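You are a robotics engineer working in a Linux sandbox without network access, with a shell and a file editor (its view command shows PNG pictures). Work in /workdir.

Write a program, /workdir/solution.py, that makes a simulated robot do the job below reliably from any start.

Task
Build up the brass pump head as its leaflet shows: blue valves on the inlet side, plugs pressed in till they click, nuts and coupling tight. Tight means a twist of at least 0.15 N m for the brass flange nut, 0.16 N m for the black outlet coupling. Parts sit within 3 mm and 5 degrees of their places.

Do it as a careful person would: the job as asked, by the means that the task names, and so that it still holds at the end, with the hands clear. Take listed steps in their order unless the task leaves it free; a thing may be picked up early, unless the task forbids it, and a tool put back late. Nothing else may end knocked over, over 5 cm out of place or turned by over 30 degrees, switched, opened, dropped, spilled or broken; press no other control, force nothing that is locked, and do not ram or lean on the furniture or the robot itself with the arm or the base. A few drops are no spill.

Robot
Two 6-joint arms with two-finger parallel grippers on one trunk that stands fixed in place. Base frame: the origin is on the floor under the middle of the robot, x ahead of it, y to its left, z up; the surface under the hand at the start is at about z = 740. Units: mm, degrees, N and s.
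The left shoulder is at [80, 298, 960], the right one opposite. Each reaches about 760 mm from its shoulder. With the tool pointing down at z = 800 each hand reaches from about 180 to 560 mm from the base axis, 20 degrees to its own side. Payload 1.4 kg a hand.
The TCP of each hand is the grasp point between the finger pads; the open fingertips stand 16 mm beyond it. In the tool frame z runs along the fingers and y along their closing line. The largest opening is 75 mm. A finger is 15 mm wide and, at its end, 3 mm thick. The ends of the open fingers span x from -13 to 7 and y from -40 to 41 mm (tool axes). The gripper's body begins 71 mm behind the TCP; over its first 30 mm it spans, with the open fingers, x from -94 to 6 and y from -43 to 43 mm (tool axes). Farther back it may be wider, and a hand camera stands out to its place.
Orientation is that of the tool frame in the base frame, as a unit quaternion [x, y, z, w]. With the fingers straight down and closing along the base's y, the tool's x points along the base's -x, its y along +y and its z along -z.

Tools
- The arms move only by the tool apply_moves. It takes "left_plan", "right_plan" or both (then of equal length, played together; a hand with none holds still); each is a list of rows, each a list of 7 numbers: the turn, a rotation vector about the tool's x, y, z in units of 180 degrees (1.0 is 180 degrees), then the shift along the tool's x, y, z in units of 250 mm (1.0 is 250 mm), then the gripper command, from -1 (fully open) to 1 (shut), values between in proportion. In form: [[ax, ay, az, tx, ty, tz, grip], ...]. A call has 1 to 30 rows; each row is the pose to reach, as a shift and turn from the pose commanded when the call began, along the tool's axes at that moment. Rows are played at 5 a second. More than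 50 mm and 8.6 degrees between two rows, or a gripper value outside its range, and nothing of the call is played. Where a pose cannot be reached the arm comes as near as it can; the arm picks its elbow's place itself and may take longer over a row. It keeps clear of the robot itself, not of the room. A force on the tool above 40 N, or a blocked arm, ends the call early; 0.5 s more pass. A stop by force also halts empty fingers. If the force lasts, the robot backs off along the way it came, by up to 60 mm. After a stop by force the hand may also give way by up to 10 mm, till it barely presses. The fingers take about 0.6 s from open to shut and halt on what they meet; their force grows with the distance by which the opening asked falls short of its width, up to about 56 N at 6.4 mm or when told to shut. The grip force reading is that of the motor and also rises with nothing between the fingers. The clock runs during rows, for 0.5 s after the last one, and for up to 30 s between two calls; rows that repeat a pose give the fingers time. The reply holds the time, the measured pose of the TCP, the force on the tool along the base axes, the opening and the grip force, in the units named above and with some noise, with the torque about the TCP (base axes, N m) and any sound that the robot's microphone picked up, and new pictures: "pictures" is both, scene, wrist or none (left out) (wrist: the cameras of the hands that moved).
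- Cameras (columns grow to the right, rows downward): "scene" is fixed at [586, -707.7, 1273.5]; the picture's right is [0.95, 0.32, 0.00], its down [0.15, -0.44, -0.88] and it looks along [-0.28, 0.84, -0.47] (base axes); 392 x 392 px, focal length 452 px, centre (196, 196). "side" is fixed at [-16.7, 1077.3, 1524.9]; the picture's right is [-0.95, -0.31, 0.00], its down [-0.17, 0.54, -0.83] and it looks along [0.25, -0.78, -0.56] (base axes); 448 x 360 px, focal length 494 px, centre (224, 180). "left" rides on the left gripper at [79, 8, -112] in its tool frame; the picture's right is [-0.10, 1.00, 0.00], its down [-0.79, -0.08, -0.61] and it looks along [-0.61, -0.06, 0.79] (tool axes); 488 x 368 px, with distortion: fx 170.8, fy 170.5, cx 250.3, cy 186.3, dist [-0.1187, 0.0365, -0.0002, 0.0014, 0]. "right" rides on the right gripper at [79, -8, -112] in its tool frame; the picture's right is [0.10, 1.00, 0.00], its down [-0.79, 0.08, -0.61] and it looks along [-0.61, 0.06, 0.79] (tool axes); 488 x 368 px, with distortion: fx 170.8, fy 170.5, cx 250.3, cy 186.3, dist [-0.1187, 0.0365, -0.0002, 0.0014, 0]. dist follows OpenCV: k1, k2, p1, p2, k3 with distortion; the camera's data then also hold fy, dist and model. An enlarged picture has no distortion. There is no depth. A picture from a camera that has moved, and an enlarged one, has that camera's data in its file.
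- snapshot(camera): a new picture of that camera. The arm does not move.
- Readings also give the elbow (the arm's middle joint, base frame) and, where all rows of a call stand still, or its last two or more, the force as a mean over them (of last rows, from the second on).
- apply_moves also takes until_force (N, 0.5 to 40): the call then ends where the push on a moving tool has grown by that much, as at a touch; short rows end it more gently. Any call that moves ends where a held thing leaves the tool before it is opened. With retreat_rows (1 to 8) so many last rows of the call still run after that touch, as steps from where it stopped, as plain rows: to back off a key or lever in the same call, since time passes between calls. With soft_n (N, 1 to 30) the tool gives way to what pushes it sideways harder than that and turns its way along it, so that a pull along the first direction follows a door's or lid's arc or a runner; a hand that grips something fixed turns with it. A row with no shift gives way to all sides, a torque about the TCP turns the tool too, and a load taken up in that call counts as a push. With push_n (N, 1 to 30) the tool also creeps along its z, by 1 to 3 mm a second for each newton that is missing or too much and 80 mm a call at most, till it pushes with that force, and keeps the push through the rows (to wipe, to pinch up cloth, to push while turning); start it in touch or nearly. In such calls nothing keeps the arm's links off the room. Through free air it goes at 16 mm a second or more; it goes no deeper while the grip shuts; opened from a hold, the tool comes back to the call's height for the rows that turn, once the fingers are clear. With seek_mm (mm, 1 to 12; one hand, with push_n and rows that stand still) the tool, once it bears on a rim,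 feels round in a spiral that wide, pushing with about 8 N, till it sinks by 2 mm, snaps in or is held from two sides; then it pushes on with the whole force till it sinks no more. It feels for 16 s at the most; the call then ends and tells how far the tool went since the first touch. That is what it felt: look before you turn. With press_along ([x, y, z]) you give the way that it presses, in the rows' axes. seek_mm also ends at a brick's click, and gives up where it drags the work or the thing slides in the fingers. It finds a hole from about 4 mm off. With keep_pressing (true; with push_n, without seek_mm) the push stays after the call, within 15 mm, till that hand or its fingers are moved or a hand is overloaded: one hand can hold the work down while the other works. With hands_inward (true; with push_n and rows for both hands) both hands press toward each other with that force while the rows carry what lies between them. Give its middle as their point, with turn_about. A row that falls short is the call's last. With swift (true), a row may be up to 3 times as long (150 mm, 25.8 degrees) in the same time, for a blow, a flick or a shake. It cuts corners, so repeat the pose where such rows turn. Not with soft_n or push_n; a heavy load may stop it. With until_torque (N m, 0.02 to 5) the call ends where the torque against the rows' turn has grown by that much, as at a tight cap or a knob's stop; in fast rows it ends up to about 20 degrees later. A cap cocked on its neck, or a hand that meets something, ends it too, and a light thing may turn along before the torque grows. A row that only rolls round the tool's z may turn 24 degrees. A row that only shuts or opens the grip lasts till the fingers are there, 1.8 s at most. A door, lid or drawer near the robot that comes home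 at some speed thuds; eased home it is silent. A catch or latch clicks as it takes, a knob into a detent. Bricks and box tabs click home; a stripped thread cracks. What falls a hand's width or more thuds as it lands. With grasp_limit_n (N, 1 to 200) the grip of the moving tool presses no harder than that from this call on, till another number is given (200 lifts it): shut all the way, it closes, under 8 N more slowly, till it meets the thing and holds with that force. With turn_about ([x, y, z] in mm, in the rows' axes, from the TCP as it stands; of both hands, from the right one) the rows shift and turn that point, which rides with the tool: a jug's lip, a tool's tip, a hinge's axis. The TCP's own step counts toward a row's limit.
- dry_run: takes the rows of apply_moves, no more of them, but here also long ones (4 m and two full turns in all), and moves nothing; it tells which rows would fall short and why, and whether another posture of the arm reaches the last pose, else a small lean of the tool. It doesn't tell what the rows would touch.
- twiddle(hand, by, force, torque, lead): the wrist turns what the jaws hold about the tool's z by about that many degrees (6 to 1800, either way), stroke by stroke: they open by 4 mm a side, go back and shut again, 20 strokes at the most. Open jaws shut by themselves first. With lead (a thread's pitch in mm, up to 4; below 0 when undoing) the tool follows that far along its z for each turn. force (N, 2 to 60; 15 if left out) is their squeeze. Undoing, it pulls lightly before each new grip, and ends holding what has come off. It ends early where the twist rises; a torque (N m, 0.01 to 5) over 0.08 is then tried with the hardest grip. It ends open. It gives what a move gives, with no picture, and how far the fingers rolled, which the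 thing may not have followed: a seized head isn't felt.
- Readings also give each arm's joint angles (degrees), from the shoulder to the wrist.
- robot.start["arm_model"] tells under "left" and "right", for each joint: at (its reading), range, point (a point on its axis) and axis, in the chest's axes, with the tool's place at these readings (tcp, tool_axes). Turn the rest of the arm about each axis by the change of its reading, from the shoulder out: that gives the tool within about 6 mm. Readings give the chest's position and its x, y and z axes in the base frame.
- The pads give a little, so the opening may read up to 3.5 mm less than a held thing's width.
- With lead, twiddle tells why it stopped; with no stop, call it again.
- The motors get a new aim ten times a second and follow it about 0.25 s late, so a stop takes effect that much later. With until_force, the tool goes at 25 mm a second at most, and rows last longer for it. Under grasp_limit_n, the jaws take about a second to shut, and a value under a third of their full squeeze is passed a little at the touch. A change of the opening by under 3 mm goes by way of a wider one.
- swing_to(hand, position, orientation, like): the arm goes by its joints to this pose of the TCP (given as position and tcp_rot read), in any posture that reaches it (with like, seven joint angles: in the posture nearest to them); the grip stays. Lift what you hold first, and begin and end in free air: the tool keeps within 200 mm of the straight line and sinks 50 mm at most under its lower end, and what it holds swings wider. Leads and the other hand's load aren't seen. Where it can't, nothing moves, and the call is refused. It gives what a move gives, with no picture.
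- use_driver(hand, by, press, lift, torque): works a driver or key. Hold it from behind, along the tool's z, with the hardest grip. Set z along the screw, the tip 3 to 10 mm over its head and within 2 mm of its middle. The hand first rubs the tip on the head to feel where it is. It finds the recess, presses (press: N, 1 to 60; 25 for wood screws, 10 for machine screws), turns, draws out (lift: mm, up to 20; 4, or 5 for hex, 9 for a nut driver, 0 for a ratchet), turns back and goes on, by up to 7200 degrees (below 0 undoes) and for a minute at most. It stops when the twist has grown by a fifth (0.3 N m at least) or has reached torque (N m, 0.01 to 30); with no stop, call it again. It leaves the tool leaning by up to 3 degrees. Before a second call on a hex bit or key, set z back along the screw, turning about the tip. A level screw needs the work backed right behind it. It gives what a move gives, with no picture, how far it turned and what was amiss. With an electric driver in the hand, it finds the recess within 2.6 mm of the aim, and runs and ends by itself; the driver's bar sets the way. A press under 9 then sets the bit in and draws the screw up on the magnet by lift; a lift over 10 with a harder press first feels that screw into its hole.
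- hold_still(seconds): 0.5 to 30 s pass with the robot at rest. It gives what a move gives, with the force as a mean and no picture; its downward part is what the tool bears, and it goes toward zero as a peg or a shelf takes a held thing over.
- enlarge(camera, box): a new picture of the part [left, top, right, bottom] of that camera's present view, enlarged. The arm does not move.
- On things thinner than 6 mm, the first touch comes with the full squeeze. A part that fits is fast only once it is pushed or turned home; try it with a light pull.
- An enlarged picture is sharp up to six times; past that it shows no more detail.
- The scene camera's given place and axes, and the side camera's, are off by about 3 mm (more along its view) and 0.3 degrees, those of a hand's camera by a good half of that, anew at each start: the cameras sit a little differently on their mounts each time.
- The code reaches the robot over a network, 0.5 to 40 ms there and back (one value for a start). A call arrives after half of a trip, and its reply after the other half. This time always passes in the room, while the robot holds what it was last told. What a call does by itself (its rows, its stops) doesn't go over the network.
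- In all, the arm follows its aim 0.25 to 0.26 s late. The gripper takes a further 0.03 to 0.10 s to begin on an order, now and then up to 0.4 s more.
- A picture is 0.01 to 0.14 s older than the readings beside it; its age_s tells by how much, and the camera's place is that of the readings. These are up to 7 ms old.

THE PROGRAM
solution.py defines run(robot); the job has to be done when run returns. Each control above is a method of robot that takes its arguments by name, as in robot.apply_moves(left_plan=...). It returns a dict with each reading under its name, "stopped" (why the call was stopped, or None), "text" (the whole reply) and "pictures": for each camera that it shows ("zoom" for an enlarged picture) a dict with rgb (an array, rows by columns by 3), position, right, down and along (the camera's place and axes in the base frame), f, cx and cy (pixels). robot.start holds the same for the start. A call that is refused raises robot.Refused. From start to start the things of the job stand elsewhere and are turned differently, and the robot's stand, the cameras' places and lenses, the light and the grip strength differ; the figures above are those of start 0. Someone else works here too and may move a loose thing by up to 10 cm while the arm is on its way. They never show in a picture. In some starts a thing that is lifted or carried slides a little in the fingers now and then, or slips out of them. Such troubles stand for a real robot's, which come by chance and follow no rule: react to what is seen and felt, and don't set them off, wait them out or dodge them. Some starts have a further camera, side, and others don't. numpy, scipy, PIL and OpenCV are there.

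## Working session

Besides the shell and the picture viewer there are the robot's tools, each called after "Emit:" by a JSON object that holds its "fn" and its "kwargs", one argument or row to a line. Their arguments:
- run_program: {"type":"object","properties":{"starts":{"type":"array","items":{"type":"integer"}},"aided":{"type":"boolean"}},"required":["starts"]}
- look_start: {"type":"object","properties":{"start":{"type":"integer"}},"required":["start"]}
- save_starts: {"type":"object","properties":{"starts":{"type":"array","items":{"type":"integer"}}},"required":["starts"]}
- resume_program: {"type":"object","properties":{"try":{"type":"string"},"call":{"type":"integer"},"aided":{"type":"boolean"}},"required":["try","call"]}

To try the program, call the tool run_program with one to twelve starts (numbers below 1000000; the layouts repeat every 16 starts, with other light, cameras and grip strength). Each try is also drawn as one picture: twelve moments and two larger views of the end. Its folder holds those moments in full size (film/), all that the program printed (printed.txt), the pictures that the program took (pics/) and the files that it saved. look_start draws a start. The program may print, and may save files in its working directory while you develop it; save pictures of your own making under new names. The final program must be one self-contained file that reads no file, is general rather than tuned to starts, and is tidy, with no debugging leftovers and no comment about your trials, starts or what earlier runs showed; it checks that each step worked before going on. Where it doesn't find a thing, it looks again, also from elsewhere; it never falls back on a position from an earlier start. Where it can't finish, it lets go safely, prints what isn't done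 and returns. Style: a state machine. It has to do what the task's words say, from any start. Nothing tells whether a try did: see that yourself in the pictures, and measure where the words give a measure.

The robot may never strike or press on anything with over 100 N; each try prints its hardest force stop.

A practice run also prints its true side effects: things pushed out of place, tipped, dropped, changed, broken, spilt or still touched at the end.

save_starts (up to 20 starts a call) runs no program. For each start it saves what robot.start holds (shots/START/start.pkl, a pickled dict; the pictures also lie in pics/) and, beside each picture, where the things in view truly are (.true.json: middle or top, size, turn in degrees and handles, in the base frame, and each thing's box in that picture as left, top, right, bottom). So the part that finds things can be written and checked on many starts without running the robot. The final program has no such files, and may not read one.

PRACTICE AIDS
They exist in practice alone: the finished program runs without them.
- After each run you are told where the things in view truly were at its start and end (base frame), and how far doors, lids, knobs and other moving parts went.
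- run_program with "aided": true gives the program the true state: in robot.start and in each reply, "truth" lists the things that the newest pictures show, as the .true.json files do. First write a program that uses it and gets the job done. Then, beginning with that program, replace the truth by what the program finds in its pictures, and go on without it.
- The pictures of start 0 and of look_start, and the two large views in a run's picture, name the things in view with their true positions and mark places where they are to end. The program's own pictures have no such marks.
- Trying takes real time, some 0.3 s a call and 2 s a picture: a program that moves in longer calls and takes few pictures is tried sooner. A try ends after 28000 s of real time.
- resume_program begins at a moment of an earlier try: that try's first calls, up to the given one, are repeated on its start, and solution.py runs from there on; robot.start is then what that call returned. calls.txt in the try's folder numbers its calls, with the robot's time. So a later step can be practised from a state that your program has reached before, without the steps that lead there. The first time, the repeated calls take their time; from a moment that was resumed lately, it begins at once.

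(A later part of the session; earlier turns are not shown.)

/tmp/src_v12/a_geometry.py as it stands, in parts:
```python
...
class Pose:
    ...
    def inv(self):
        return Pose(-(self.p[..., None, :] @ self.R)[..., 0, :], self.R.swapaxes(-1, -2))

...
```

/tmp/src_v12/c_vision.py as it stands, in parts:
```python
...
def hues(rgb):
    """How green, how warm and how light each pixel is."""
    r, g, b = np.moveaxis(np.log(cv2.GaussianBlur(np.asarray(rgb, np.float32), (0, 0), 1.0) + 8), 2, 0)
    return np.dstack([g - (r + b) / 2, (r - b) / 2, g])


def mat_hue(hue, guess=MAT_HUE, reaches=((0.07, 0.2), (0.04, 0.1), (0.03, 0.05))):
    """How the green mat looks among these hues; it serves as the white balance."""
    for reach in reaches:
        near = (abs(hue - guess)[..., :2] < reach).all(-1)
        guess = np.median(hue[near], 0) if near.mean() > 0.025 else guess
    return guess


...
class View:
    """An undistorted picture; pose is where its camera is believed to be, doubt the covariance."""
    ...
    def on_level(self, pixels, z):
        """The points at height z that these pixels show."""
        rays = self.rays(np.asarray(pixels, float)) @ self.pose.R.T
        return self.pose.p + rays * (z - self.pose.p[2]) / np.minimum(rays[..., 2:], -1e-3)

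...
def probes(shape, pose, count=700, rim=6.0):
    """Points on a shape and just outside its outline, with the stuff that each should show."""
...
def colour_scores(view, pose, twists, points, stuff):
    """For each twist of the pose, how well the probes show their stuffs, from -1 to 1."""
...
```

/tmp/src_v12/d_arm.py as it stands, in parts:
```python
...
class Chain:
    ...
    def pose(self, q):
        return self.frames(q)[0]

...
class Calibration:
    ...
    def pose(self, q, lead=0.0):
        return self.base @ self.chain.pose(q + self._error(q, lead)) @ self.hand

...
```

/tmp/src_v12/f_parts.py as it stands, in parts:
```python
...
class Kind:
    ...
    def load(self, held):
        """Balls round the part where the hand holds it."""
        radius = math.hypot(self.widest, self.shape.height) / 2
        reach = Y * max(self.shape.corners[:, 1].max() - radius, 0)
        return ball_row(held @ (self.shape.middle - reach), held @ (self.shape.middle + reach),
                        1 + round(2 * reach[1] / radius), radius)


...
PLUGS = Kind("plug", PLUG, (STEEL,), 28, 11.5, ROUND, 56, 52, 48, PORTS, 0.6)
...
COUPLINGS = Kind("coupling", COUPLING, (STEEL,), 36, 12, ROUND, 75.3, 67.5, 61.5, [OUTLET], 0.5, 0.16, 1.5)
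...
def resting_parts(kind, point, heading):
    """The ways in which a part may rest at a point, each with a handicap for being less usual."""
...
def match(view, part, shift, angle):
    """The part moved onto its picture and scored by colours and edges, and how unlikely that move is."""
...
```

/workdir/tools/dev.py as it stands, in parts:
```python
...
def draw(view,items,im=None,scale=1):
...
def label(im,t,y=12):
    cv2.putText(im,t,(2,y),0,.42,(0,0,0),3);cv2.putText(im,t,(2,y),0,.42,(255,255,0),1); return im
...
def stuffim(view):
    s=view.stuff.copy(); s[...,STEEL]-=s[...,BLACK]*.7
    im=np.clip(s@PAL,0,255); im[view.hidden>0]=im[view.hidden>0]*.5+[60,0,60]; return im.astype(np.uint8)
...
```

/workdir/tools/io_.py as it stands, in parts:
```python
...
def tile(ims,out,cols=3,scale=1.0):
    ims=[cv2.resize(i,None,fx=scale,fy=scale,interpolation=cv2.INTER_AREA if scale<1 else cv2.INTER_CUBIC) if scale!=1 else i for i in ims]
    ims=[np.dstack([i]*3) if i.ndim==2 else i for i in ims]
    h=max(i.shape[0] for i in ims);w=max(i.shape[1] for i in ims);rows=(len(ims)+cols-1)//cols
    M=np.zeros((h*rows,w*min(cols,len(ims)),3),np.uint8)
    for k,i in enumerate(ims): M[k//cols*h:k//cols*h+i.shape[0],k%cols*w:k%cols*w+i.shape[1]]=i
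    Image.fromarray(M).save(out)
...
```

```bash
cd /workdir && cat src/c_vision.py && grep -n "PLUG\b" src/b_shapes.py && cat dev.py 2>/dev/null || cat tools/dev.py
```

```text
# ----------------------------------------------------------------------------------------------
# Seeing: colours are sorted into stuffs, and shapes are fitted first to those, then to edges
# ----------------------------------------------------------------------------------------------

MAT_HUE = np.array([0.13, 0.0, 4.7])


def above(value, limit, softness):
    return 0.5 + 0.5 * np.tanh((value - limit) / softness)


def hues(rgb):
    """How green, how warm and how light each pixel is."""
    r, g, b = np.moveaxis(np.log(cv2.GaussianBlur(np.asarray(rgb, np.float32), (0, 0), 1.0) + 8), 2, 0)
    return np.dstack([g - (r + b) / 2, (r - b) / 2, g])


def mat_hue(hue, guess=MAT_HUE, reaches=((0.07, 0.2), (0.04, 0.1), (0.03, 0.05))):
    """How the green mat looks among these hues; it serves as the white balance."""
    for reach in reaches:
        near = (abs(hue - guess)[..., :2] < reach).all(-1)
        guess = np.median(hue[near], 0) if near.mean() > 0.025 else guess
    return guess


def camera_pose(picture):
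    return Pose(picture["position"], turn(rotvec(np.c_[picture["right"], picture["down"], picture["along"]])))


def picture_box(lens, points, least=0.0):
    """The box in a camera's plain picture round points given in its frame; None if it shows none."""
    points = points[unit(points)[:, 2] > 0.45]
    if not len(points):
        return None
    flat = points[:, :2] / points[:, 2:]
    k1, k2 = lens.get("dist", (0, 0))[:2]
    square = (flat ** 2).sum(1, keepdims=True)
    pixels = flat * (1 + k1 * square + k2 * square ** 2) * lens["f"] + (lens["cx"], lens["cy"])
    middle, half = (pixels.max(0) + pixels.min(0)) / 2, np.maximum(np.ptp(pixels, axis=0), least) / 2
    low, high = np.maximum(middle - half, 0), np.minimum(middle + half, lens["rgb"].shape[1::-1])
    return np.r_[low, high].tolist() if (high - low > 10).all() else None


class View:
    """An undistorted picture; pose is where its camera is believed to be, doubt the covariance."""

    def __init__(self, picture, tint, pose=None, doubt=spread(3, 0.3)):
        self.pose, self.doubt = camera_pose(picture) if pose is None else pose, doubt
        self.f, self.centre = picture["f"], np.array([picture["cx"], picture["cy"]]) - 0.5
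        self.rgb = np.asarray(picture["rgb"], np.float32)
        self.size = np.array(self.rgb.shape[1::-1])
        self.tone = np.log(cv2.GaussianBlur(self.rgb, (0, 0), 0.7) + 60)
        self.hidden, self.screens = np.zeros(self.rgb.shape[:2], np.uint8), []
        self.stuff = self._sort_colours(tint)

    def _sort_colours(self, tint):
        """How well each pixel suits each stuff; tint is the hue that the mat has in this camera."""
        hue = hues(self.rgb)
        green, warm, light = np.moveaxis(hue - mat_hue(hue, tint, [(0.03, 0.05)]) + MAT_HUE * X, 2, 0)
        greenish = above(green, 0.07, 0.02)
        cool, hot = above(-warm, 0.085, 0.03), above(warm, 0.11, 0.04)
        blue, red = above(-warm, 0.25, 0.05), above(-green, 0.14, 0.05) * hot
        yellow = above(green, 0.1 * warm, 0.03)
        paint = above(green, 0.65 * warm, 0.03) * above(warm, 0.35, 0.05) * above(light, 0.1, 0.1)
        plate, grey = cool * (1 - blue) * above(green, -0.025, 0.02), (1 - greenish) * (1 - hot)
        dark = np.maximum(grey * (1 - plate) * above(-light, -0.6, 0.15), (1 - hot) * above(-light, 0.7, 0.12))
        return np.dstack([greenish * (1 - cool) * (1 - hot), plate, hot * yellow * (1 - paint), red, blue,
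                          dark * (1 - blue), grey * above(warm, -0.12, 0.03), hot * (1 - yellow) * (1 - red),
                          np.zeros_like(light)]).astype(np.float32)

    def expect(self, place, covariance):
        """Where a thing should be in the camera's frame, with the camera's doubt added to its own."""
        pose = self.pose.inv @ place
        return pose, covariance + pose.inv.adjoint @ self.doubt @ pose.inv.adjoint.T

    def pixels(self, points):
        """Pixels of points given in the camera's frame."""
        return points[..., :2] / np.maximum(points[..., 2:], 1.0) * self.f + self.centre

    def rays(self, pixels):
        flat = (pixels - self.centre) / self.f
        return unit(np.concatenate([flat, np.ones_like(flat[..., :1])], -1))

    def on_level(self, pixels, z):
        """The points at height z that these pixels show."""
        rays = self.rays(np.asarray(pixels, float)) @ self.pose.R.T
        return self.pose.p + rays * (z - self.pose.p[2]) / np.minimum(rays[..., 2:], -1e-3)

    def hide(self, corners, margin=3.0):
        """Leaves out what a convex body (in the camera's frame) covers."""
        hull = cv2.convexHull(np.clip(self.pixels(corners), -8000, 8000).astype(np.int32))
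        cv2.fillConvexPoly(self.hidden, hull, 1)
        width = round(2 * margin * self.f / max(corners[:, 2].max(), 100.0))
        cv2.polylines(self.hidden, [hull], True, 1, max(1, width))

    def unscreened(self, points):
        """Which points (in the camera's frame) lie behind none of the shapes put up as screens."""
        free = np.ones(len(points), bool)
        for shape, place in self.screens:
            camera = place.inv @ self.pose
            free &= shape.cast(camera.p, unit(points) @ camera.R.T)[0] > norm(points, axis=1) - 0.8
        return free

    def index(self, pixels, border=0):
        """Row and column of pixels, and whether the picture shows them."""
        at = np.rint(pixels).astype(int)
        inside = ((at >= border) & (at < self.size - border)).all(-1)
        at = np.clip(at, 0, self.size - 1)
        return at[..., 1], at[..., 0], inside & (self.hidden[at[..., 1], at[..., 0]] == 0)


@dataclass
class Fit:
    """A shape's pose in a camera's frame, what the picture told of it, and how well it suits."""
    pose: Pose
    information: np.ndarray
    pull: np.ndarray
    support: float
    count: int


def probes(shape, pose, count=700, rim=6.0):
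    """Points on a shape and just outside its outline, with the stuff that each should show."""
    eye = pose.inv.p
    ahead = unit(shape.middle - eye)
    across = np.linalg.svd(ahead[None])[2][1:]
    to_corners = shape.corners - eye
    flat = np.clip(to_corners @ across.T / np.maximum(to_corners @ ahead, 1.0)[:, None], -1.5, 1.5)
    depth = norm(shape.middle - eye)
    middle, size, angle = cv2.minAreaRect(flat.astype(np.float32))
    size = np.array(size) + 2 * rim / depth
    step = math.sqrt(size.prod() / count)
    grid = np.stack(np.meshgrid(*(np.linspace(-s / 2, s / 2, round(s / step)) for s in size)), -1)
    rays = unit(ahead + (grid.reshape(-1, 2) @ turn(Z * angle * DEG)[:2, :2].T + middle) @ across)
    distance, stuff = shape.cast(eye, rays)
    return eye + rays * np.where(np.isfinite(distance), distance, depth)[:, None], stuff


def colour_scores(view, pose, twists, points, stuff):
    """For each twist of the pose, how well the probes show their stuffs, from -1 to 1."""
    moved = points @ (pose.R @ turn(twists[:, 3:])).transpose(0, 2, 1) + (pose @ twists[:, :3])[:, None]
    row, column, shown = view.index(view.pixels(moved))
    outside = stuff == MAT
    main = np.bincount(stuff[~outside], minlength=ANY)[:ANY].argmax()
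    suits = np.where(outside, view.stuff[row, column, MAT] - view.stuff[row, column, main],
                     2 * view.stuff[row, column, stuff] - 1) * shown
    inside = ~outside & (stuff != ANY)
    return suits @ (0.6 * inside / max(inside.sum(), 1) + 0.4 * outside / max(outside.sum(), 1))


def fit_colours(view, shape, pose, covariance, rounds=7, samples=160):
    """Searches round a pose for the one whose colours suit best; gives it with its score."""
    random = np.random.default_rng(0)
    scale = np.linalg.cholesky(covariance)
    mean, root, best = np.zeros(6), np.eye(6), np.zeros(6)
    for k in range(rounds):
        if k in (0, rounds // 2):
            points, stuff = probes(shape, pose.twisted(scale @ mean))
        tries = np.r_[[best, mean], mean + random.standard_normal((samples * (1 if k else 3), 6)) @ root.T]
        scores = colour_scores(view, pose, tries @ scale.T, points, stuff)
        order = np.argsort(0.002 * (tries ** 2).sum(1) - scores)
        elite = tries[order[:samples // 8]]
        best, mean = elite[0], elite.mean(0)
        root = np.linalg.cholesky(1.2 * np.cov(elite.T) + 0.1 * root @ root.T)
    return pose.twisted(scale @ mean), scores[order[0]]


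def visible_edges(view, shape, pose):
    """Edge points that the picture should show, their normals in it, and the stuff on each side."""
    eye = pose.inv.p
    step = max(4 * norm(shape.middle - eye) / view.f, shape.radius / 55)
    points, tangents = shape.edges(eye, min(step, shape.radius / 8))
    seen = pose @ points
    keep = view.index(view.pixels(seen), 4)[2] & (seen[:, 2] > 20) & view.unscreened(seen)
    keep[keep] = shape.cast(eye, unit(points[keep] - eye))[0] > norm(points[keep] - eye, axis=1) - 0.8
    points, tangents = points[keep], tangents[keep]
    pixels = view.pixels(pose @ points)
    along = unit(view.pixels(pose @ (points + 0.1 * tangents)) - pixels)
    normals = np.c_[-along[:, 1], along[:, 0]]
    aside = normals * np.maximum(2.0, 0.8 * view.f / seen[keep, 2:])
    sides = [shape.cast(eye, view.rays(pixels + s * aside) @ pose.R)[1] for s in (-1, 1)]
    return points, pixels, normals, sides


def edge_candidates(view, pixels, normals, sides, reach, most=4):
    """Offsets along each normal at which the picture has a likely edge, and their weights."""
    offsets = np.arange(-reach - 1, reach + 1.1, 0.5)
    line = pixels[:, None] + normals[:, None] * offsets[:, None]
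    along = np.c_[normals[:, 1], -normals[:, 0]][:, None]
    tone = sum(cv2.remap(view.tone, (line + along * t).astype(np.float32), None, cv2.INTER_CUBIC,
                         borderMode=cv2.BORDER_REPLICATE) for t in (-1.5, 0, 1.5)) / 3
    slope = np.gradient(tone, 0.5, axis=1)
    grey = slope.mean(2, keepdims=True)
    strength = norm(grey + 2 * (slope - grey), axis=2)
    before, here, after = strength[:, :-2], strength[:, 1:-1], strength[:, 2:]
    place = offsets[1:-1] + 0.25 * (after - before) / np.maximum(2 * here - before - after, 1e-6)
    near, far = (view.index(line[:, 1:-1] + normals[:, None] * s)[:2] for s in (-2.5, 2.5))
    a, b = sides[0][:, None], sides[1][:, None]
    change = view.stuff[(*near, a)] - view.stuff[(*far, a)] + view.stuff[(*far, b)] - view.stuff[(*near, b)]
    suits = np.where(a == b, 0.6, 0.15 + np.clip(change, 0, 0.85))
    weight = ((here > before) & (here >= after)) * suits * here ** 2 / (here ** 2 + 0.06 ** 2)
    top = np.argsort(-weight, axis=1)[:, :most]
    return np.clip(np.take_along_axis(place, top, 1), -99, 99), np.take_along_axis(weight, top, 1)


def fit_edges(view, shape, start, prior, covariance, widths=((5, 3, 2, 1.5), (1.5, 1, 1))):
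    """Draws a shape's edges onto the picture's, from the pose start and held by a prior.

    The shape may swell a little as a seventh unknown, so that its size isn't taken for distance.
    """
    pose, stiffness = start, np.eye(7) / 0.15 ** 2
    stiffness[:6, :6] = np.linalg.inv(covariance)
    for stage in widths:
        points, pixels, normals, sides = visible_edges(view, shape, pose)
        if len(points) < 12:
            return Fit(start, np.zeros((6, 6)), np.zeros(6), 0.0, 0)
        places, weights = edge_candidates(view, pixels, normals, sides, 2.5 * stage[0])
        seen = pose @ points
        push = np.c_[normals, -(normals * seen[:, :2]).sum(1) / seen[:, 2]] * view.f / seen[:, 2:] @ pose.R
        jacobian = np.c_[push, np.cross(points, push), (push * (points - shape.middle)).sum(1) / shape.radius]
        step, back = np.zeros(7), np.r_[pose.twist_to(prior), 0]
        for width in np.repeat(stage, 3):
            likely = weights * np.exp(-0.5 * ((places - (jacobian @ step)[:, None]) / width) ** 2)
            total = likely.sum(1)
            target = (likely * places).sum(1) / (total + 1e-9)
            trust = total / (total + 0.15)
            weighted = jacobian.T * trust * min(1.0, 100 / len(points)) / width
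            information = weighted @ jacobian
            step = np.linalg.solve(information + stiffness, weighted @ target + stiffness @ back)
        pose = pose.twisted(step[:6])
    information -= np.outer(information[6], information[6]) / (information[6, 6] + stiffness[6, 6])
    pull = weighted @ (target - jacobian @ step)
    return Fit(pose, information[:6, :6], pull[:6], trust.mean(), len(points))


def surprise(prior, covariance, pose):
    """The squared distance of a pose from a prior, in units of its spread."""
    move = prior.twist_to(pose)
    return move @ np.linalg.solve(covariance, move)


def fit_shape(view, shape, prior, covariance):
    """Fits edges both from the prior and from where the colours suit, and gives the better fit."""
    starts = (prior, fit_colours(view, shape, prior, covariance)[0])
    return max((fit_edges(view, shape, start, prior, covariance) for start in starts), key=lambda fit: fit.support)
171:PLUG = Shape([Round(ANY, 0, 2.4, 11, lines="b"), Round(BLACK, 2.4, 4.7, 11, lines="tb"),
import sys,glob,os,time
sys.path.insert(0,'/workdir/tools')
from io_ import *
for _f in sorted(glob.glob('/workdir/src/[a-y]_*.py')): exec(compile(open(_f).read(),_f,'exec'))
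def draw(view,items,im=None,scale=1):
    im=view.rgb.astype(np.uint8).copy() if im is None else im
    if scale!=1: im=cv2.resize(im,None,fx=scale,fy=scale,interpolation=cv2.INTER_CUBIC)
    for shape,pose,col in items:
        pts,pix,n,s=visible_edges(view,shape,pose)
        for p,nn in zip(pix,n):
            t=np.array([nn[1],-nn[0]])*.7
            a=((p-t+.5)*scale-.5)*16;b=((p+t+.5)*scale-.5)*16
            cv2.line(im,(int(a[0]),int(a[1])),(int(b[0]),int(b[1])),col,1,cv2.LINE_AA,4)
    return im
def label(im,t,y=12):
    cv2.putText(im,t,(2,y),0,.42,(0,0,0),3);cv2.putText(im,t,(2,y),0,.42,(255,255,0),1); return im
PAL=np.array([[0,110,0],[70,110,160],[220,170,0],[255,0,0],[0,0,255],[0,0,0],[200,200,200],[150,70,30],[0,0,0]],np.float32)
def stuffim(view):
    s=view.stuff.copy(); s[...,STEEL]-=s[...,BLACK]*.7
    im=np.clip(s@PAL,0,255); im[view.hidden>0]=im[view.hidden>0]*.5+[60,0,60]; return im.astype(np.uint8)
def twdeg(t): return np.r_[t[:3],np.degrees(t[3:])]
def oldrun(d):
    """pictures of exp runs matched with their log entries"""
    st,LOG=pickle.load(open(d+'/log.pkl','rb')); fs=sorted(glob.glob(d+'/pics/*zoom.png')); out=[]; last=st; hist=[]
    for l in LOG:
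        if 'left_position' in l['rep']: last=l['rep']; hist.append(l)
        if l['name']=='enlarge': out.append(dict(file=fs[len(out)],cam=l['kw']['camera'],rep=last,move=hist[-1] if hist else None))
    return st,out
def getrun(name):
    """log of a run, and a dict: call number -> picture file"""
    d=glob.glob('/workdir/runs/'+name+'*')[0] if not os.path.isdir('/workdir/runs/'+name) else '/workdir/runs/'+name
    st,LOG,FITS=pickle.load(open(d+'/log.pkl','rb')); fs=sorted(glob.glob(d+'/pics/*zoom.png'),key=lambda f:int(os.path.basename(f).split('_')[0]))
    Zs=[l['n'] for l in LOG if l['name']=='enlarge']
    return st,LOG,FITS,dict(zip(Zs,fs[len(fs)-len(Zs):]))
def truth(s):
    T=json.load(open(glob.glob(f'/workdir/shots/{s%16}/pics/*scene.true.json')[0])); return T if isinstance(T,list) else T['things']
def note(*a): pass

class Fake:
    class Refused(Exception): pass
    def __init__(s,st): s.start=dict(st,pictures={c:dict(p,rgb=np.zeros(p['rgb'],np.uint8)) for c,p in st['pictures'].items()})
def getjob(name,call=None):
    """a Job restored from the snapshot at (or last before) a call"""
    if 'Job' not in globals(): exec(compile(open('/workdir/src/z_main.py').read(),'/workdir/src/z_main.py','exec'),globals())
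    st,SN=pickle.load(open('/workdir/runs/'+name+'/snaps.pkl','rb')); S=SN[min(SN) if call is None else max(k for k in SN if k<=call)]
    j=Job(Fake(st)); b=j.bench=Bench(Pose(*S['head'])); b.parts=[Part(KINDS[k],Pose(p,R),s) for k,p,R,s in S['parts']]
    b.clear=np.unpackbits(S['clear']).reshape(b.clear.shape)>0; b._chart(); left=[(KINDS[k],p) for k,p in S['steps']]
    if len(left)>10 or call:
        j.done=[Step(s.kind,s.place,Pose()) for s in j.steps[:[(s.kind,s.place) for s in j.steps].index(left[0])]]; b.build_up((s.kind,s.place) for s in j.done)
    b.bare=np.unpackbits(S.get('bare',S['clear'])).reshape(b.clear.shape)>0
    j.steps=[Step(*s) for s in left]; j.arm=j.arms[S['arm']]
    for a,d in zip(j.arms,S['arms']):
        a.q,a.aim,a.opening,a.width=d['q'],d['aim'],d['opening'],d['width']; c=a.calibration; c.state,c.covariance,c.seen_at=d['state'],d['cov'],d['seen']
    return j
exec(compile(open('/workdir/src/z_main.py').read(),'/workdir/src/z_main.py','exec'))
np.set_printoptions(precision=2,suppress=True,linewidth=200)
def getview(r,n,w=75):
    st,LOG,FITS,F=getrun(r); l=LOG[n-1]; v=View(dict(l['rep']['pictures']['zoom'],rgb=np.array(Image.open(F[n]).convert('RGB'))),gettint(r,l['kw']['camera']),Pose(*l['cam'][:2]),l['cam'][2])
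    m=Pose((79,8 if l['kw']['camera']=='left' else -8,-112),turn(rotvec(np.array([[-.1,1,0],[-.79,-.08,-.61],[-.61,-.06,.79]] if l['kw']['camera']=='left' else [[.1,1,0],[-.79,.08,-.61],[-.61,.06,.79]]).T)))
    for g in gripper_pieces(w): v.hide(m.inv@g,2.)
    v.mount=m
    return v
def mapim(j):
    b=j.bench; im=np.zeros(b.clear.shape+(3,),np.uint8); im[b.clear]=(0,110,0); im[b.to_low<0]=(150,150,150); im[b.to_tall<0]=(200,60,60)
    for sh,p in b.things()[1:]:
        for s in sh.solids: cv2.polylines(im,[cv2.convexHull(np.rint((b.head.inv@p@s.corners-GRID[0,0])[:,:2]/CELL).astype(np.int32))],True,(255,255,0))
    return np.ascontiguousarray(im[::-1])

_T={}
def gettint(r,cam):
    if (r,cam) not in _T:
        f=glob.glob(f'/workdir/runs/{r}*/pics/000_{cam}.png'); _T[r,cam]=mat_hue(hues(np.array(Image.open(f[0]).convert('RGB')))) if f else MAT_HUE
    return _T[r,cam]
import functools
getrun=functools.lru_cache(4)(getrun)
```

```bash
cd /workdir && cat src/b_shapes.py; cat py; ls tools
```

```text
# ----------------------------------------------------------------------------------------------
# Shapes of the pump head, its parts and the gripper
# ----------------------------------------------------------------------------------------------

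MAT, PLATE, BRASS, RED, BLUE, BLACK, STEEL, WOOD, ANY = range(9)
FACETS = 16
FAR = 25.0    # gaps are not measured beyond this
MAT_Z = 740.0


class Solid:
    """A convex body of one stuff. 'lines' names its sharp edges: top, bottom, side."""

    def moved(self, shift):
        other = copy.copy(self)
        other.z0, other.z1, other.at = self.z0 + shift[2], self.z1 + shift[2], self.at + shift * (X + Y)
        other.offsets, other.corners = self.offsets + self.normals @ shift, self.corners + shift
        other.holes = [(x + shift[0], y + shift[1], r) for x, y, r in self.holes]
        return other


class Round(Solid):
    """An upright cylinder or cone stump."""

    def __init__(self, stuff, z0, z1, r0, r1=None, at=(0, 0), lines="tbs", holes=()):
        self.stuff, self.z0, self.z1, self.lines, self.holes = stuff, z0, z1, lines, holes
        self.r0, self.r1, self.at = r0, r0 if r1 is None else r1, np.r_[at, 0.0]
        self.slope = (self.r0 - self.r1) / (z1 - z0)
        inset = math.cos(math.pi / FACETS)
        sides = ring(FACETS) + self.slope * inset * Z
        self.normals = np.r_[sides, [Z, -Z]]
        self.offsets = np.r_[sides @ (self.at + z0 * Z) + r0 * inset, z1, -z0]
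        self.corners = self.at + np.r_[ring(FACETS) * r0 + z0 * Z, ring(FACETS) * self.r1 + z1 * Z]

    def edges(self, eye, step):
        if "t" in self.lines:
            yield circle_samples(self.at + self.z1 * Z, self.r1, step)
        if "b" in self.lines:
            yield circle_samples(self.at + self.z0 * Z, self.r0, step)
        to_eye = eye - self.at
        cosine = (self.r0 - self.slope * (eye[2] - self.z0)) / (norm(to_eye[:2]) + 1e-9)
        if "s" in self.lines and abs(cosine) < 1:
            for sign in (-1, 1):
                out = ring(1, math.atan2(to_eye[1], to_eye[0]) + sign * math.acos(cosine))[0]
                yield line_samples(self.at + out * self.r0 + self.z0 * Z,
                                   self.at + out * self.r1 + self.z1 * Z, step)


class Prism(Solid):
    """An upright prism over a convex outline that runs anticlockwise."""

    def __init__(self, stuff, z0, z1, outline, lines="tbs", holes=()):
        self.stuff, self.z0, self.z1, self.lines, self.holes = stuff, z0, z1, lines, holes
        self.at = np.c_[np.array(outline, float)[:, :2], np.zeros(len(outline))]
        sides = unit(np.cross(np.roll(self.at, -1, 0) - self.at, Z))
        repeat = np.arange(FACETS) % len(sides)
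        self.normals = np.r_[sides[repeat], [Z, -Z]]
        self.offsets = np.r_[(sides * self.at).sum(1)[repeat], z1, -z0]
        self.corners = np.r_[self.at + z0 * Z, self.at + z1 * Z]

    def edges(self, eye, step):
        for a, b in zip(self.at, np.roll(self.at, -1, 0)):
            if "t" in self.lines:
                yield line_samples(a + self.z1 * Z, b + self.z1 * Z, step)
            if "b" in self.lines:
                yield line_samples(a + self.z0 * Z, b + self.z0 * Z, step)
            if "s" in self.lines:
                yield line_samples(a + self.z0 * Z, a + self.z1 * Z, step)


def box(stuff, x0, x1, y0, y1, z0, z1, **more):
    return Prism(stuff, z0, z1, [(x0, y0), (x1, y0), (x1, y1), (x0, y1)], **more)


def circle_samples(centre, radius, step):
    out = ring(max(10, round(2 * math.pi * radius / step)))
    return centre + radius * out, np.cross(Z, out)


def line_samples(a, b, step):
    n = max(1, round(norm(b - a) / step))
    return a + np.outer((np.arange(n) + 0.5) / n, b - a), np.tile(unit(b - a), (n, 1))


class Shape:
    """A union of convex solids."""

    def __init__(self, solids):
        self.solids = solids
        self.normals = np.array([s.normals for s in solids], np.float32)
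        self.offsets = np.array([s.offsets for s in solids], np.float32)
        self.stuffs = np.array([s.stuff for s in solids])
        self.centres = np.array([s.corners.mean(0) for s in solids])
        self.radii = np.array([norm(s.corners - s.corners.mean(0), axis=1).max() for s in solids])
        self.corners = np.concatenate([s.corners for s in solids])
        self.middle = (self.corners.min(0) + self.corners.max(0)) / 2
        self.radius = norm(self.corners - self.middle, axis=1).max()
        self.height = self.corners[:, 2].max()

    def edges(self, eye, step):
        """Points on the sharp edges and on the outline as seen from eye, with their tangents."""
        found = [e for s in self.solids for e in s.edges(eye, step)]
        found += [circle_samples(np.array([x, y, s.z1]), r, step * 0.7)
                  for s in self.solids for x, y, r in s.holes]
        return tuple(np.concatenate(column) for column in zip(*found))

    def cast(self, eye, rays):
        """Distance and stuff of the first hit of each unit ray; inf and MAT where there is none."""
        to_centres = self.centres - eye
        miss = (to_centres ** 2).sum(1) - (rays @ to_centres.T) ** 2
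        ray, solid = np.nonzero(miss < self.radii ** 2)
        rate = np.einsum("nk,npk->np", rays[ray].astype(np.float32), self.normals[solid]) + 1e-9
        reach = (self.offsets - self.normals @ eye)[solid] / rate
        enter = np.where(rate < 0, reach, 0).max(1, initial=0)
        leave = np.where(rate > 0, reach, np.inf).min(1, initial=np.inf)
        hits = np.full(miss.shape, np.inf)
        hits[ray, solid] = np.where(enter < leave, enter, np.inf)
        distance = hits.min(1)
        return distance, np.where(np.isfinite(distance), self.stuffs[hits.argmin(1)], MAT)

    def gaps(self, centres, radii):
        """How far each ball of a stack of clouds is from the shape, up to FAR."""
        clouds = len(centres)
        centres, radii = centres.reshape(-1, 3), np.tile(radii, clouds)
        gaps = np.full(len(centres), FAR)
        near = np.flatnonzero(box_distance(centres, self.corners) < radii + FAR)
        for solid in self.solids if len(near) else ():
            k = near[box_distance(centres[near], solid.corners) < radii[near] + gaps[near]]
            beyond = centres[k] @ solid.normals.T - solid.offsets
            aside, over = beyond[:, :-2].max(1), beyond[:, -2:].max(1)
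            distance = np.where((aside > 0) & (over > 0), np.hypot(aside, over), np.maximum(aside, over))
            gaps[k] = np.minimum(gaps[k], distance - radii[k])
        return gaps.reshape(clouds, -1)


def box_distance(points, corners):
    beyond = np.maximum(corners.min(0) - points, points - corners.max(0))
    return np.maximum(np.maximum(beyond[:, 0], beyond[:, 1]), beyond[:, 2])


# The head's frame lies on the mat under the middle of the six ports, with x from the inlet row to
# the outlet row and the threaded outlet towards -y.
ROW_X, PORT_Y, STUD_Y = 27.0, 43.0, 76.0
PORTS = [(x, y) for x in (-ROW_X, ROW_X) for y in (-PORT_Y, 0.0, PORT_Y)]
STUDS = [(x, y) for x in (-ROW_X, ROW_X) for y in (-STUD_Y, STUD_Y)]
OUTLET = (0.0, -128.0)
HEAD = Shape(
    [box(PLATE, -71.7, 71.7, -159.7, 121.7, 1, 7.5),
     box(BRASS, -47.1, 47.1, -91.5, 91.5, 10.5, 32.2, lines="tb"),
     box(BRASS, -16.5, 16.5, -144.5, -91.5, 10.5, 38.5, lines="tb"),
     box(ANY, -13, 13, 91.5, 116, 7.5, 36, lines=""),
     Round(BRASS, 38.5, 52.1, 15, at=OUTLET, lines="ts"),
     Round(BRASS, 52.1, 75.3, 11.8, at=OUTLET, lines="ts", holes=[(*OUTLET, 8.2)])]
    + [box(ANY, x - 3, x + 3, -64, 64, 12, 34, lines="") for x in (-45, 45)]
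    + [Round(BRASS, 32.2, 47, 20.5, 17.4, at=at, lines="") for at in PORTS]
    + [Round(BRASS, 47, 55.3, 16.4, at=at, lines="ts", holes=[(*at, 11.4)]) for at in PORTS]
    + [Round(BRASS, 32.2, 48.1, 9.9, at=at, lines="ts") for at in STUDS]
    + [Round(STEEL, 48.1, 88.3, 3.75, at=at, lines="ts") for at in STUDS]
    + [box(BLACK, x - 11, x + 11, y - 8, y + 8, 7.5, 17, lines="") for x in (-56, 56) for y in (-75, 75)]
    + [Round(STEEL, 17, 20.75, 5.6, at=(x, y), lines="t") for x in (-59, 59) for y in (-75, 75)]
    + [Round(STEEL, 7.5, 12.3, 5.6, at=(x, y), lines="t") for x in (-61, 61) for y in (-149, 111)])


def valve_shape(colour):
    return Shape([Round(ANY, 0, 2.6, 11, lines=""), Round(BLACK, 2.6, 4.9, 11, lines="tb"),
                  Round(ANY, 4.9, 6.2, 11, lines=""), Round(colour, 6.2, 10, 11),
                  Round(colour, 10, 29.3, 7, lines="ts")])


BLUE_VALVE, RED_VALVE = valve_shape(BLUE), valve_shape(RED)
PLUG = Shape([Round(ANY, 0, 2.4, 11, lines="b"), Round(BLACK, 2.4, 4.7, 11, lines="tb"),
              Round(ANY, 4.7, 8, 11, lines=""), Round(ANY, 8, 19, 14, lines="bs"),
              Round(STEEL, 19, 19.6, 14, lines="t")])
NUT = Shape([Round(BRASS, 0.2, 1.8, 11.5, lines="tb"), Prism(BRASS, 1.8, 12.5, ring(6) * 11, lines="s"),
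             Round(BRASS, 12.5, 14, 9.5, lines="t", holes=[(0, 0, 4.2)])])
JETTER = Shape([Round(BRASS, 0, 4, 4.5, 7.9, lines="b"), Round(ANY, 4, 7, 7.9, lines=""),
                Round(BRASS, 7, 8.8, 7.9, lines="t"), Round(BRASS, 8.8, 13, 6.3, lines=""),
                Round(BRASS, 13, 25, 7.9, lines="ts"),
                Round(BRASS, 25, 26, 7.9, 6.7, lines="", holes=[(0, 0, 3.2)])])
COUPLING = Shape([Round(BLACK, 0, 26, 18.2), Round(BRASS, 26, 33, 8, lines=""),
                  Round(ANY, 33, 49, 5.8, lines="ts"),
                  Round(STEEL, 49, 50, 5.8, 5, lines="", holes=[(0, 0, 2.7)])])
COVER = Shape([box(BLACK, -15, 15, -90, 90, 0, 8, holes=[(0, y, 5) for y in (-STUD_Y, STUD_Y)])])

# One finger in the tool's frame as two convex pieces; y counts outwards from its pad.
TIP = 16.0
FINGER = [np.array([(x, y, z) for z, x0, x1, thick in levels for x in (x0, x1) for y in (0, thick)], float)
          for levels in ([(TIP, -7, 7, 3), (-14, -36, 7, 8)],
                         [(-14, -36, 7, 8), (-55, -85, 8, 22), (-72, -96, 8, 24)])]
PALM = np.array([(x, y, z) for x in (-96, 8) for y in (-46, 46) for z in (-62, -200)], float)


def gripper_pieces(width):
    """Corners of the gripper's convex pieces in the tool's frame."""
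    return [(piece + Y * width / 2) * [1, side, 1] for piece in FINGER for side in (-1, 1)] + [PALM]
#!/bin/bash
cd /workdir; rm -f view/a.png; OMP_NUM_THREADS=1 OPENBLAS_NUM_THREADS=1 PYTHONPATH=$PYTHONPATH:/workdir/tools exec python3 "$@"
ba.py
build.py
covtest.py
d8.py
dev.py
ends.py
hook.py
idtest.py
io_.py
mont.py
nuts.py
parts.py
pick.py
raw.py
show.py
sub.py
```

```bash
cd /workdir && cat tools/idtest.py | head -50; cat > /tmp/p206.py <<'E'
from dev import *
d='runs/040_start206'
def rawview(d,fn,cam):
    f=f'{d}/pics/{fn}'; J=json.load(open(f[:-3]+'json')); J=J.get('camera',J) if isinstance(J.get('camera'),dict) else J
    tint=mat_hue(hues(np.array(Image.open(f'{d}/pics/000_{cam}.png').convert('RGB'))))
    return View(dict(J,rgb=np.array(Image.open(f).convert('RGB'))),tint)
ims=[]
for fn in ['382_zoom.png','386_zoom.png']:
    v=rawview(d,fn,'left'); pt=v.on_level(v.size/2,751); print(fn,pt,v.size)
    R=[]
    for kind in (PLUGS,COUPLINGS):
        for g,h in resting_parts(kind,pt,0):
            p,u=match(v,g,6,25); pose=v.pose.inv@p.pose
            c=colour_scores(v,pose,np.zeros((1,6)),*probes(kind.shape,pose))[0]
            print(kind.name,p.pose.up,round(p.score,2),'col',round(c,2),'edge',round(2*p.score-c,2),p.middle); R.append((p.score,kind,pose))
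    R.sort(key=lambda r:-r[0])
    ims+= [v.rgb.astype(np.uint8),stuffim(v)]+[label(draw(v,[(k.shape,p,(255,0,0))]),f'{s:.2f}') for s,k,p in R[:2]]
tile([cv2.resize(i,(440,340)) for i in ims],'view/p206.png',4)
E
./py /tmp/p206.py
```

```text
from dev import *
import json
from multiprocessing import Pool
def one(r):
    st,LOG,FITS,P=getrun(r); H,D=pickle.load(open(f'runs/{r}/data.pkl','rb')); out=[]
    T=[t for t in json.load(open(f"shots/{int(r.split('start')[1])%16}/pics/000_scene.true.json"))['things']]
    for d in D:
        if d['wide'] or d['area']>=700: continue
        v=View(load(P[d['n']]),mat_hue(hues(load(P[d['n']])['rgb'])),Pose(*d['cam']),d['doubt']); v.hidden=cv2.imdecode(d['hidden'],0); t0=time.time()
        r_,c_,sh=v.index(v.pixels(v.pose.inv@(d['p']+np.concatenate([ring(12)*k for k in(3,6,9,12)])))); m=v.stuff[r_,c_].mean(0)
        ks=[k for k in KINDS if k is not COVERS and m[list(k.stuffs)].sum()>.15]
        R=sorted([(match(v,p,6,25),h) for k in ks for p,h in resting_parts(k,d['p'],0)],key=lambda x:x[1]-x[0].score)
        t=min(T,key=lambda t:norm(t['centre']-d['p'])); 
        tag=lambda p:f"{p.kind.name[:4]}{np.degrees(p.pose.tilt):.0f} {p.score:.2f}"
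        if not R: continue
        b=R[0][0]; sec=next(p for p,h in R if p.kind is not b.kind or abs(p.pose.tilt-b.pose.tilt)>.5)
        im=draw(v,[(b.kind.shape,v.pose.inv@b.pose,(0,255,255))]); c=v.pixels(v.pose.inv@d['p']); s=26*v.f/(v.pose.inv@d['p'])[2]
        im=cv2.resize(cv2.getRectSubPix(im,(int(2*s),)*2,tuple(c)),(110,110),interpolation=cv2.INTER_AREA); label(im,tag(b)); label(im,tag(sec),106)
        out.append((b.kind.name,b.score,im,r,(b.middle-t['centre']) if norm(b.middle-t['centre'])<15 else None,time.time()-t0))
    return out
if __name__=='__main__':
    O=sum(Pool(2).map(one,sys.argv[1:]),[]); O.sort(key=lambda o:(o[0],-o[1])); tile([o[2] for o in O],'view/a.png',17)
    for r in sys.argv[1:]:
        E=np.array([o[4] for o in O if o[3]==r and o[4] is not None]); print(r,len(E),E.mean(0),E.std(0))
    print(np.mean([o[5] for o in O]))
382_zoom.png [502.78 190.1  751.  ] [488 372]
plug [ 0. -0.  1.] 0.42 col 0.59 edge 0.24 [499.71 188.99 749.75]
plug [ 0.  0. -1.] 0.51 col 0.81 edge 0.21 [510.56 186.1  749.81]
plug [0.6  0.79 0.08] 0.47 col 0.72 edge 0.22 [502.27 187.17 753.55]
plug [ 0.09  0.99 -0.05] 0.49 col 0.75 edge 0.23 [500.04 187.5  754.18]
plug [-0.09  1.    0.03] 0.38 col 0.55 edge 0.21 [500.89 188.18 753.86]
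plug [-0.83  0.54 -0.1 ] 0.37 col 0.53 edge 0.21 [506.69 183.   754.59]
plug [-0.66 -0.75 -0.09] 0.39 col 0.59 edge 0.18 [505.28 186.53 753.81]
plug [ 0.78 -0.62  0.05] 0.45 col 0.7 edge 0.2 [506.63 185.66 754.08]
coupling [-0.  0.  1.] 0.12 col 0.14 edge 0.1 [514.7  185.18 765.  ]
coupling [-0.  0. -1.] 0.12 col 0.09 edge 0.15 [496.9  193.75 764.98]
coupling [0.79 0.57 0.22] 0.15 col 0.14 edge 0.17 [509.76 203.21 760.19]
coupling [0.35 0.93 0.08] 0.15 col 0.15 edge 0.14 [518.34 194.6  759.25]
coupling [-0.81  0.55 -0.18] 0.14 col 0.13 edge 0.14 [499.14 197.46 757.04]
coupling [-0.92  0.4  -0.07] 0.08 col 0.06 edge 0.1 [489.59 182.62 757.51]
coupling [-0.32 -0.94 -0.05] 0.14 col 0.15 edge 0.13 [500.7  177.15 757.94]
coupling [ 0.8  -0.52 -0.29] 0.12 col 0.11 edge 0.14 [499.92 179.25 757.79]
386_zoom.png [502.31 189.64 751.  ] [488 372]
plug [-0.  0.  1.] 0.43 col 0.56 edge 0.3 [499.07 195.77 749.7 ]
plug [-0. -0. -1.] 0.42 col 0.6 edge 0.23 [506.02 191.01 749.78]
plug [ 0.9  -0.45 -0.01] 0.37 col 0.46 edge 0.28 [511.99 189.17 753.91]
plug [ 0.41  0.91 -0.02] 0.36 col 0.5 edge 0.22 [499.29 195.16 753.69]
plug [-0.61  0.79 -0.06] 0.42 col 0.68 edge 0.17 [508.96 182.82 754.5 ]
plug [-0.86  0.5  -0.1 ] 0.45 col 0.71 edge 0.19 [512.91 190.14 754.86]
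plug [ 0.46 -0.88 -0.13] 0.42 col 0.61 edge 0.23 [506.1  188.4  754.43]
plug [ 0.77 -0.63 -0.05] 0.32 col 0.33 edge 0.31 [510.82 187.39 753.75]
coupling [0. 0. 1.] 0.11 col 0.11 edge 0.12 [515.2  184.99 765.03]
coupling [ 0.  0. -1.] 0.07 col 0.03 edge 0.11 [502.56 193.35 765.  ]
coupling [0.92 0.31 0.22] 0.11 col 0.09 edge 0.13 [505.23 206.61 759.68]
coupling [ 0.61  0.79 -0.02] 0.15 col 0.11 edge 0.19 [520.   195.06 757.85]
coupling [-0.87  0.49 -0.04] 0.09 col 0.05 edge 0.13 [498.83 204.41 757.64]
coupling [-0.78  0.62 -0.09] 0.11 col 0.05 edge 0.17 [487.21 198.52 756.88]
coupling [ 0.19 -0.98  0.03] 0.09 col 0.07 edge 0.11 [508.02 184.99 758.38]
coupling [ 0.58 -0.81 -0.06] 0.09 col 0.03 edge 0.16 [497.96 183.27 758.43]
```

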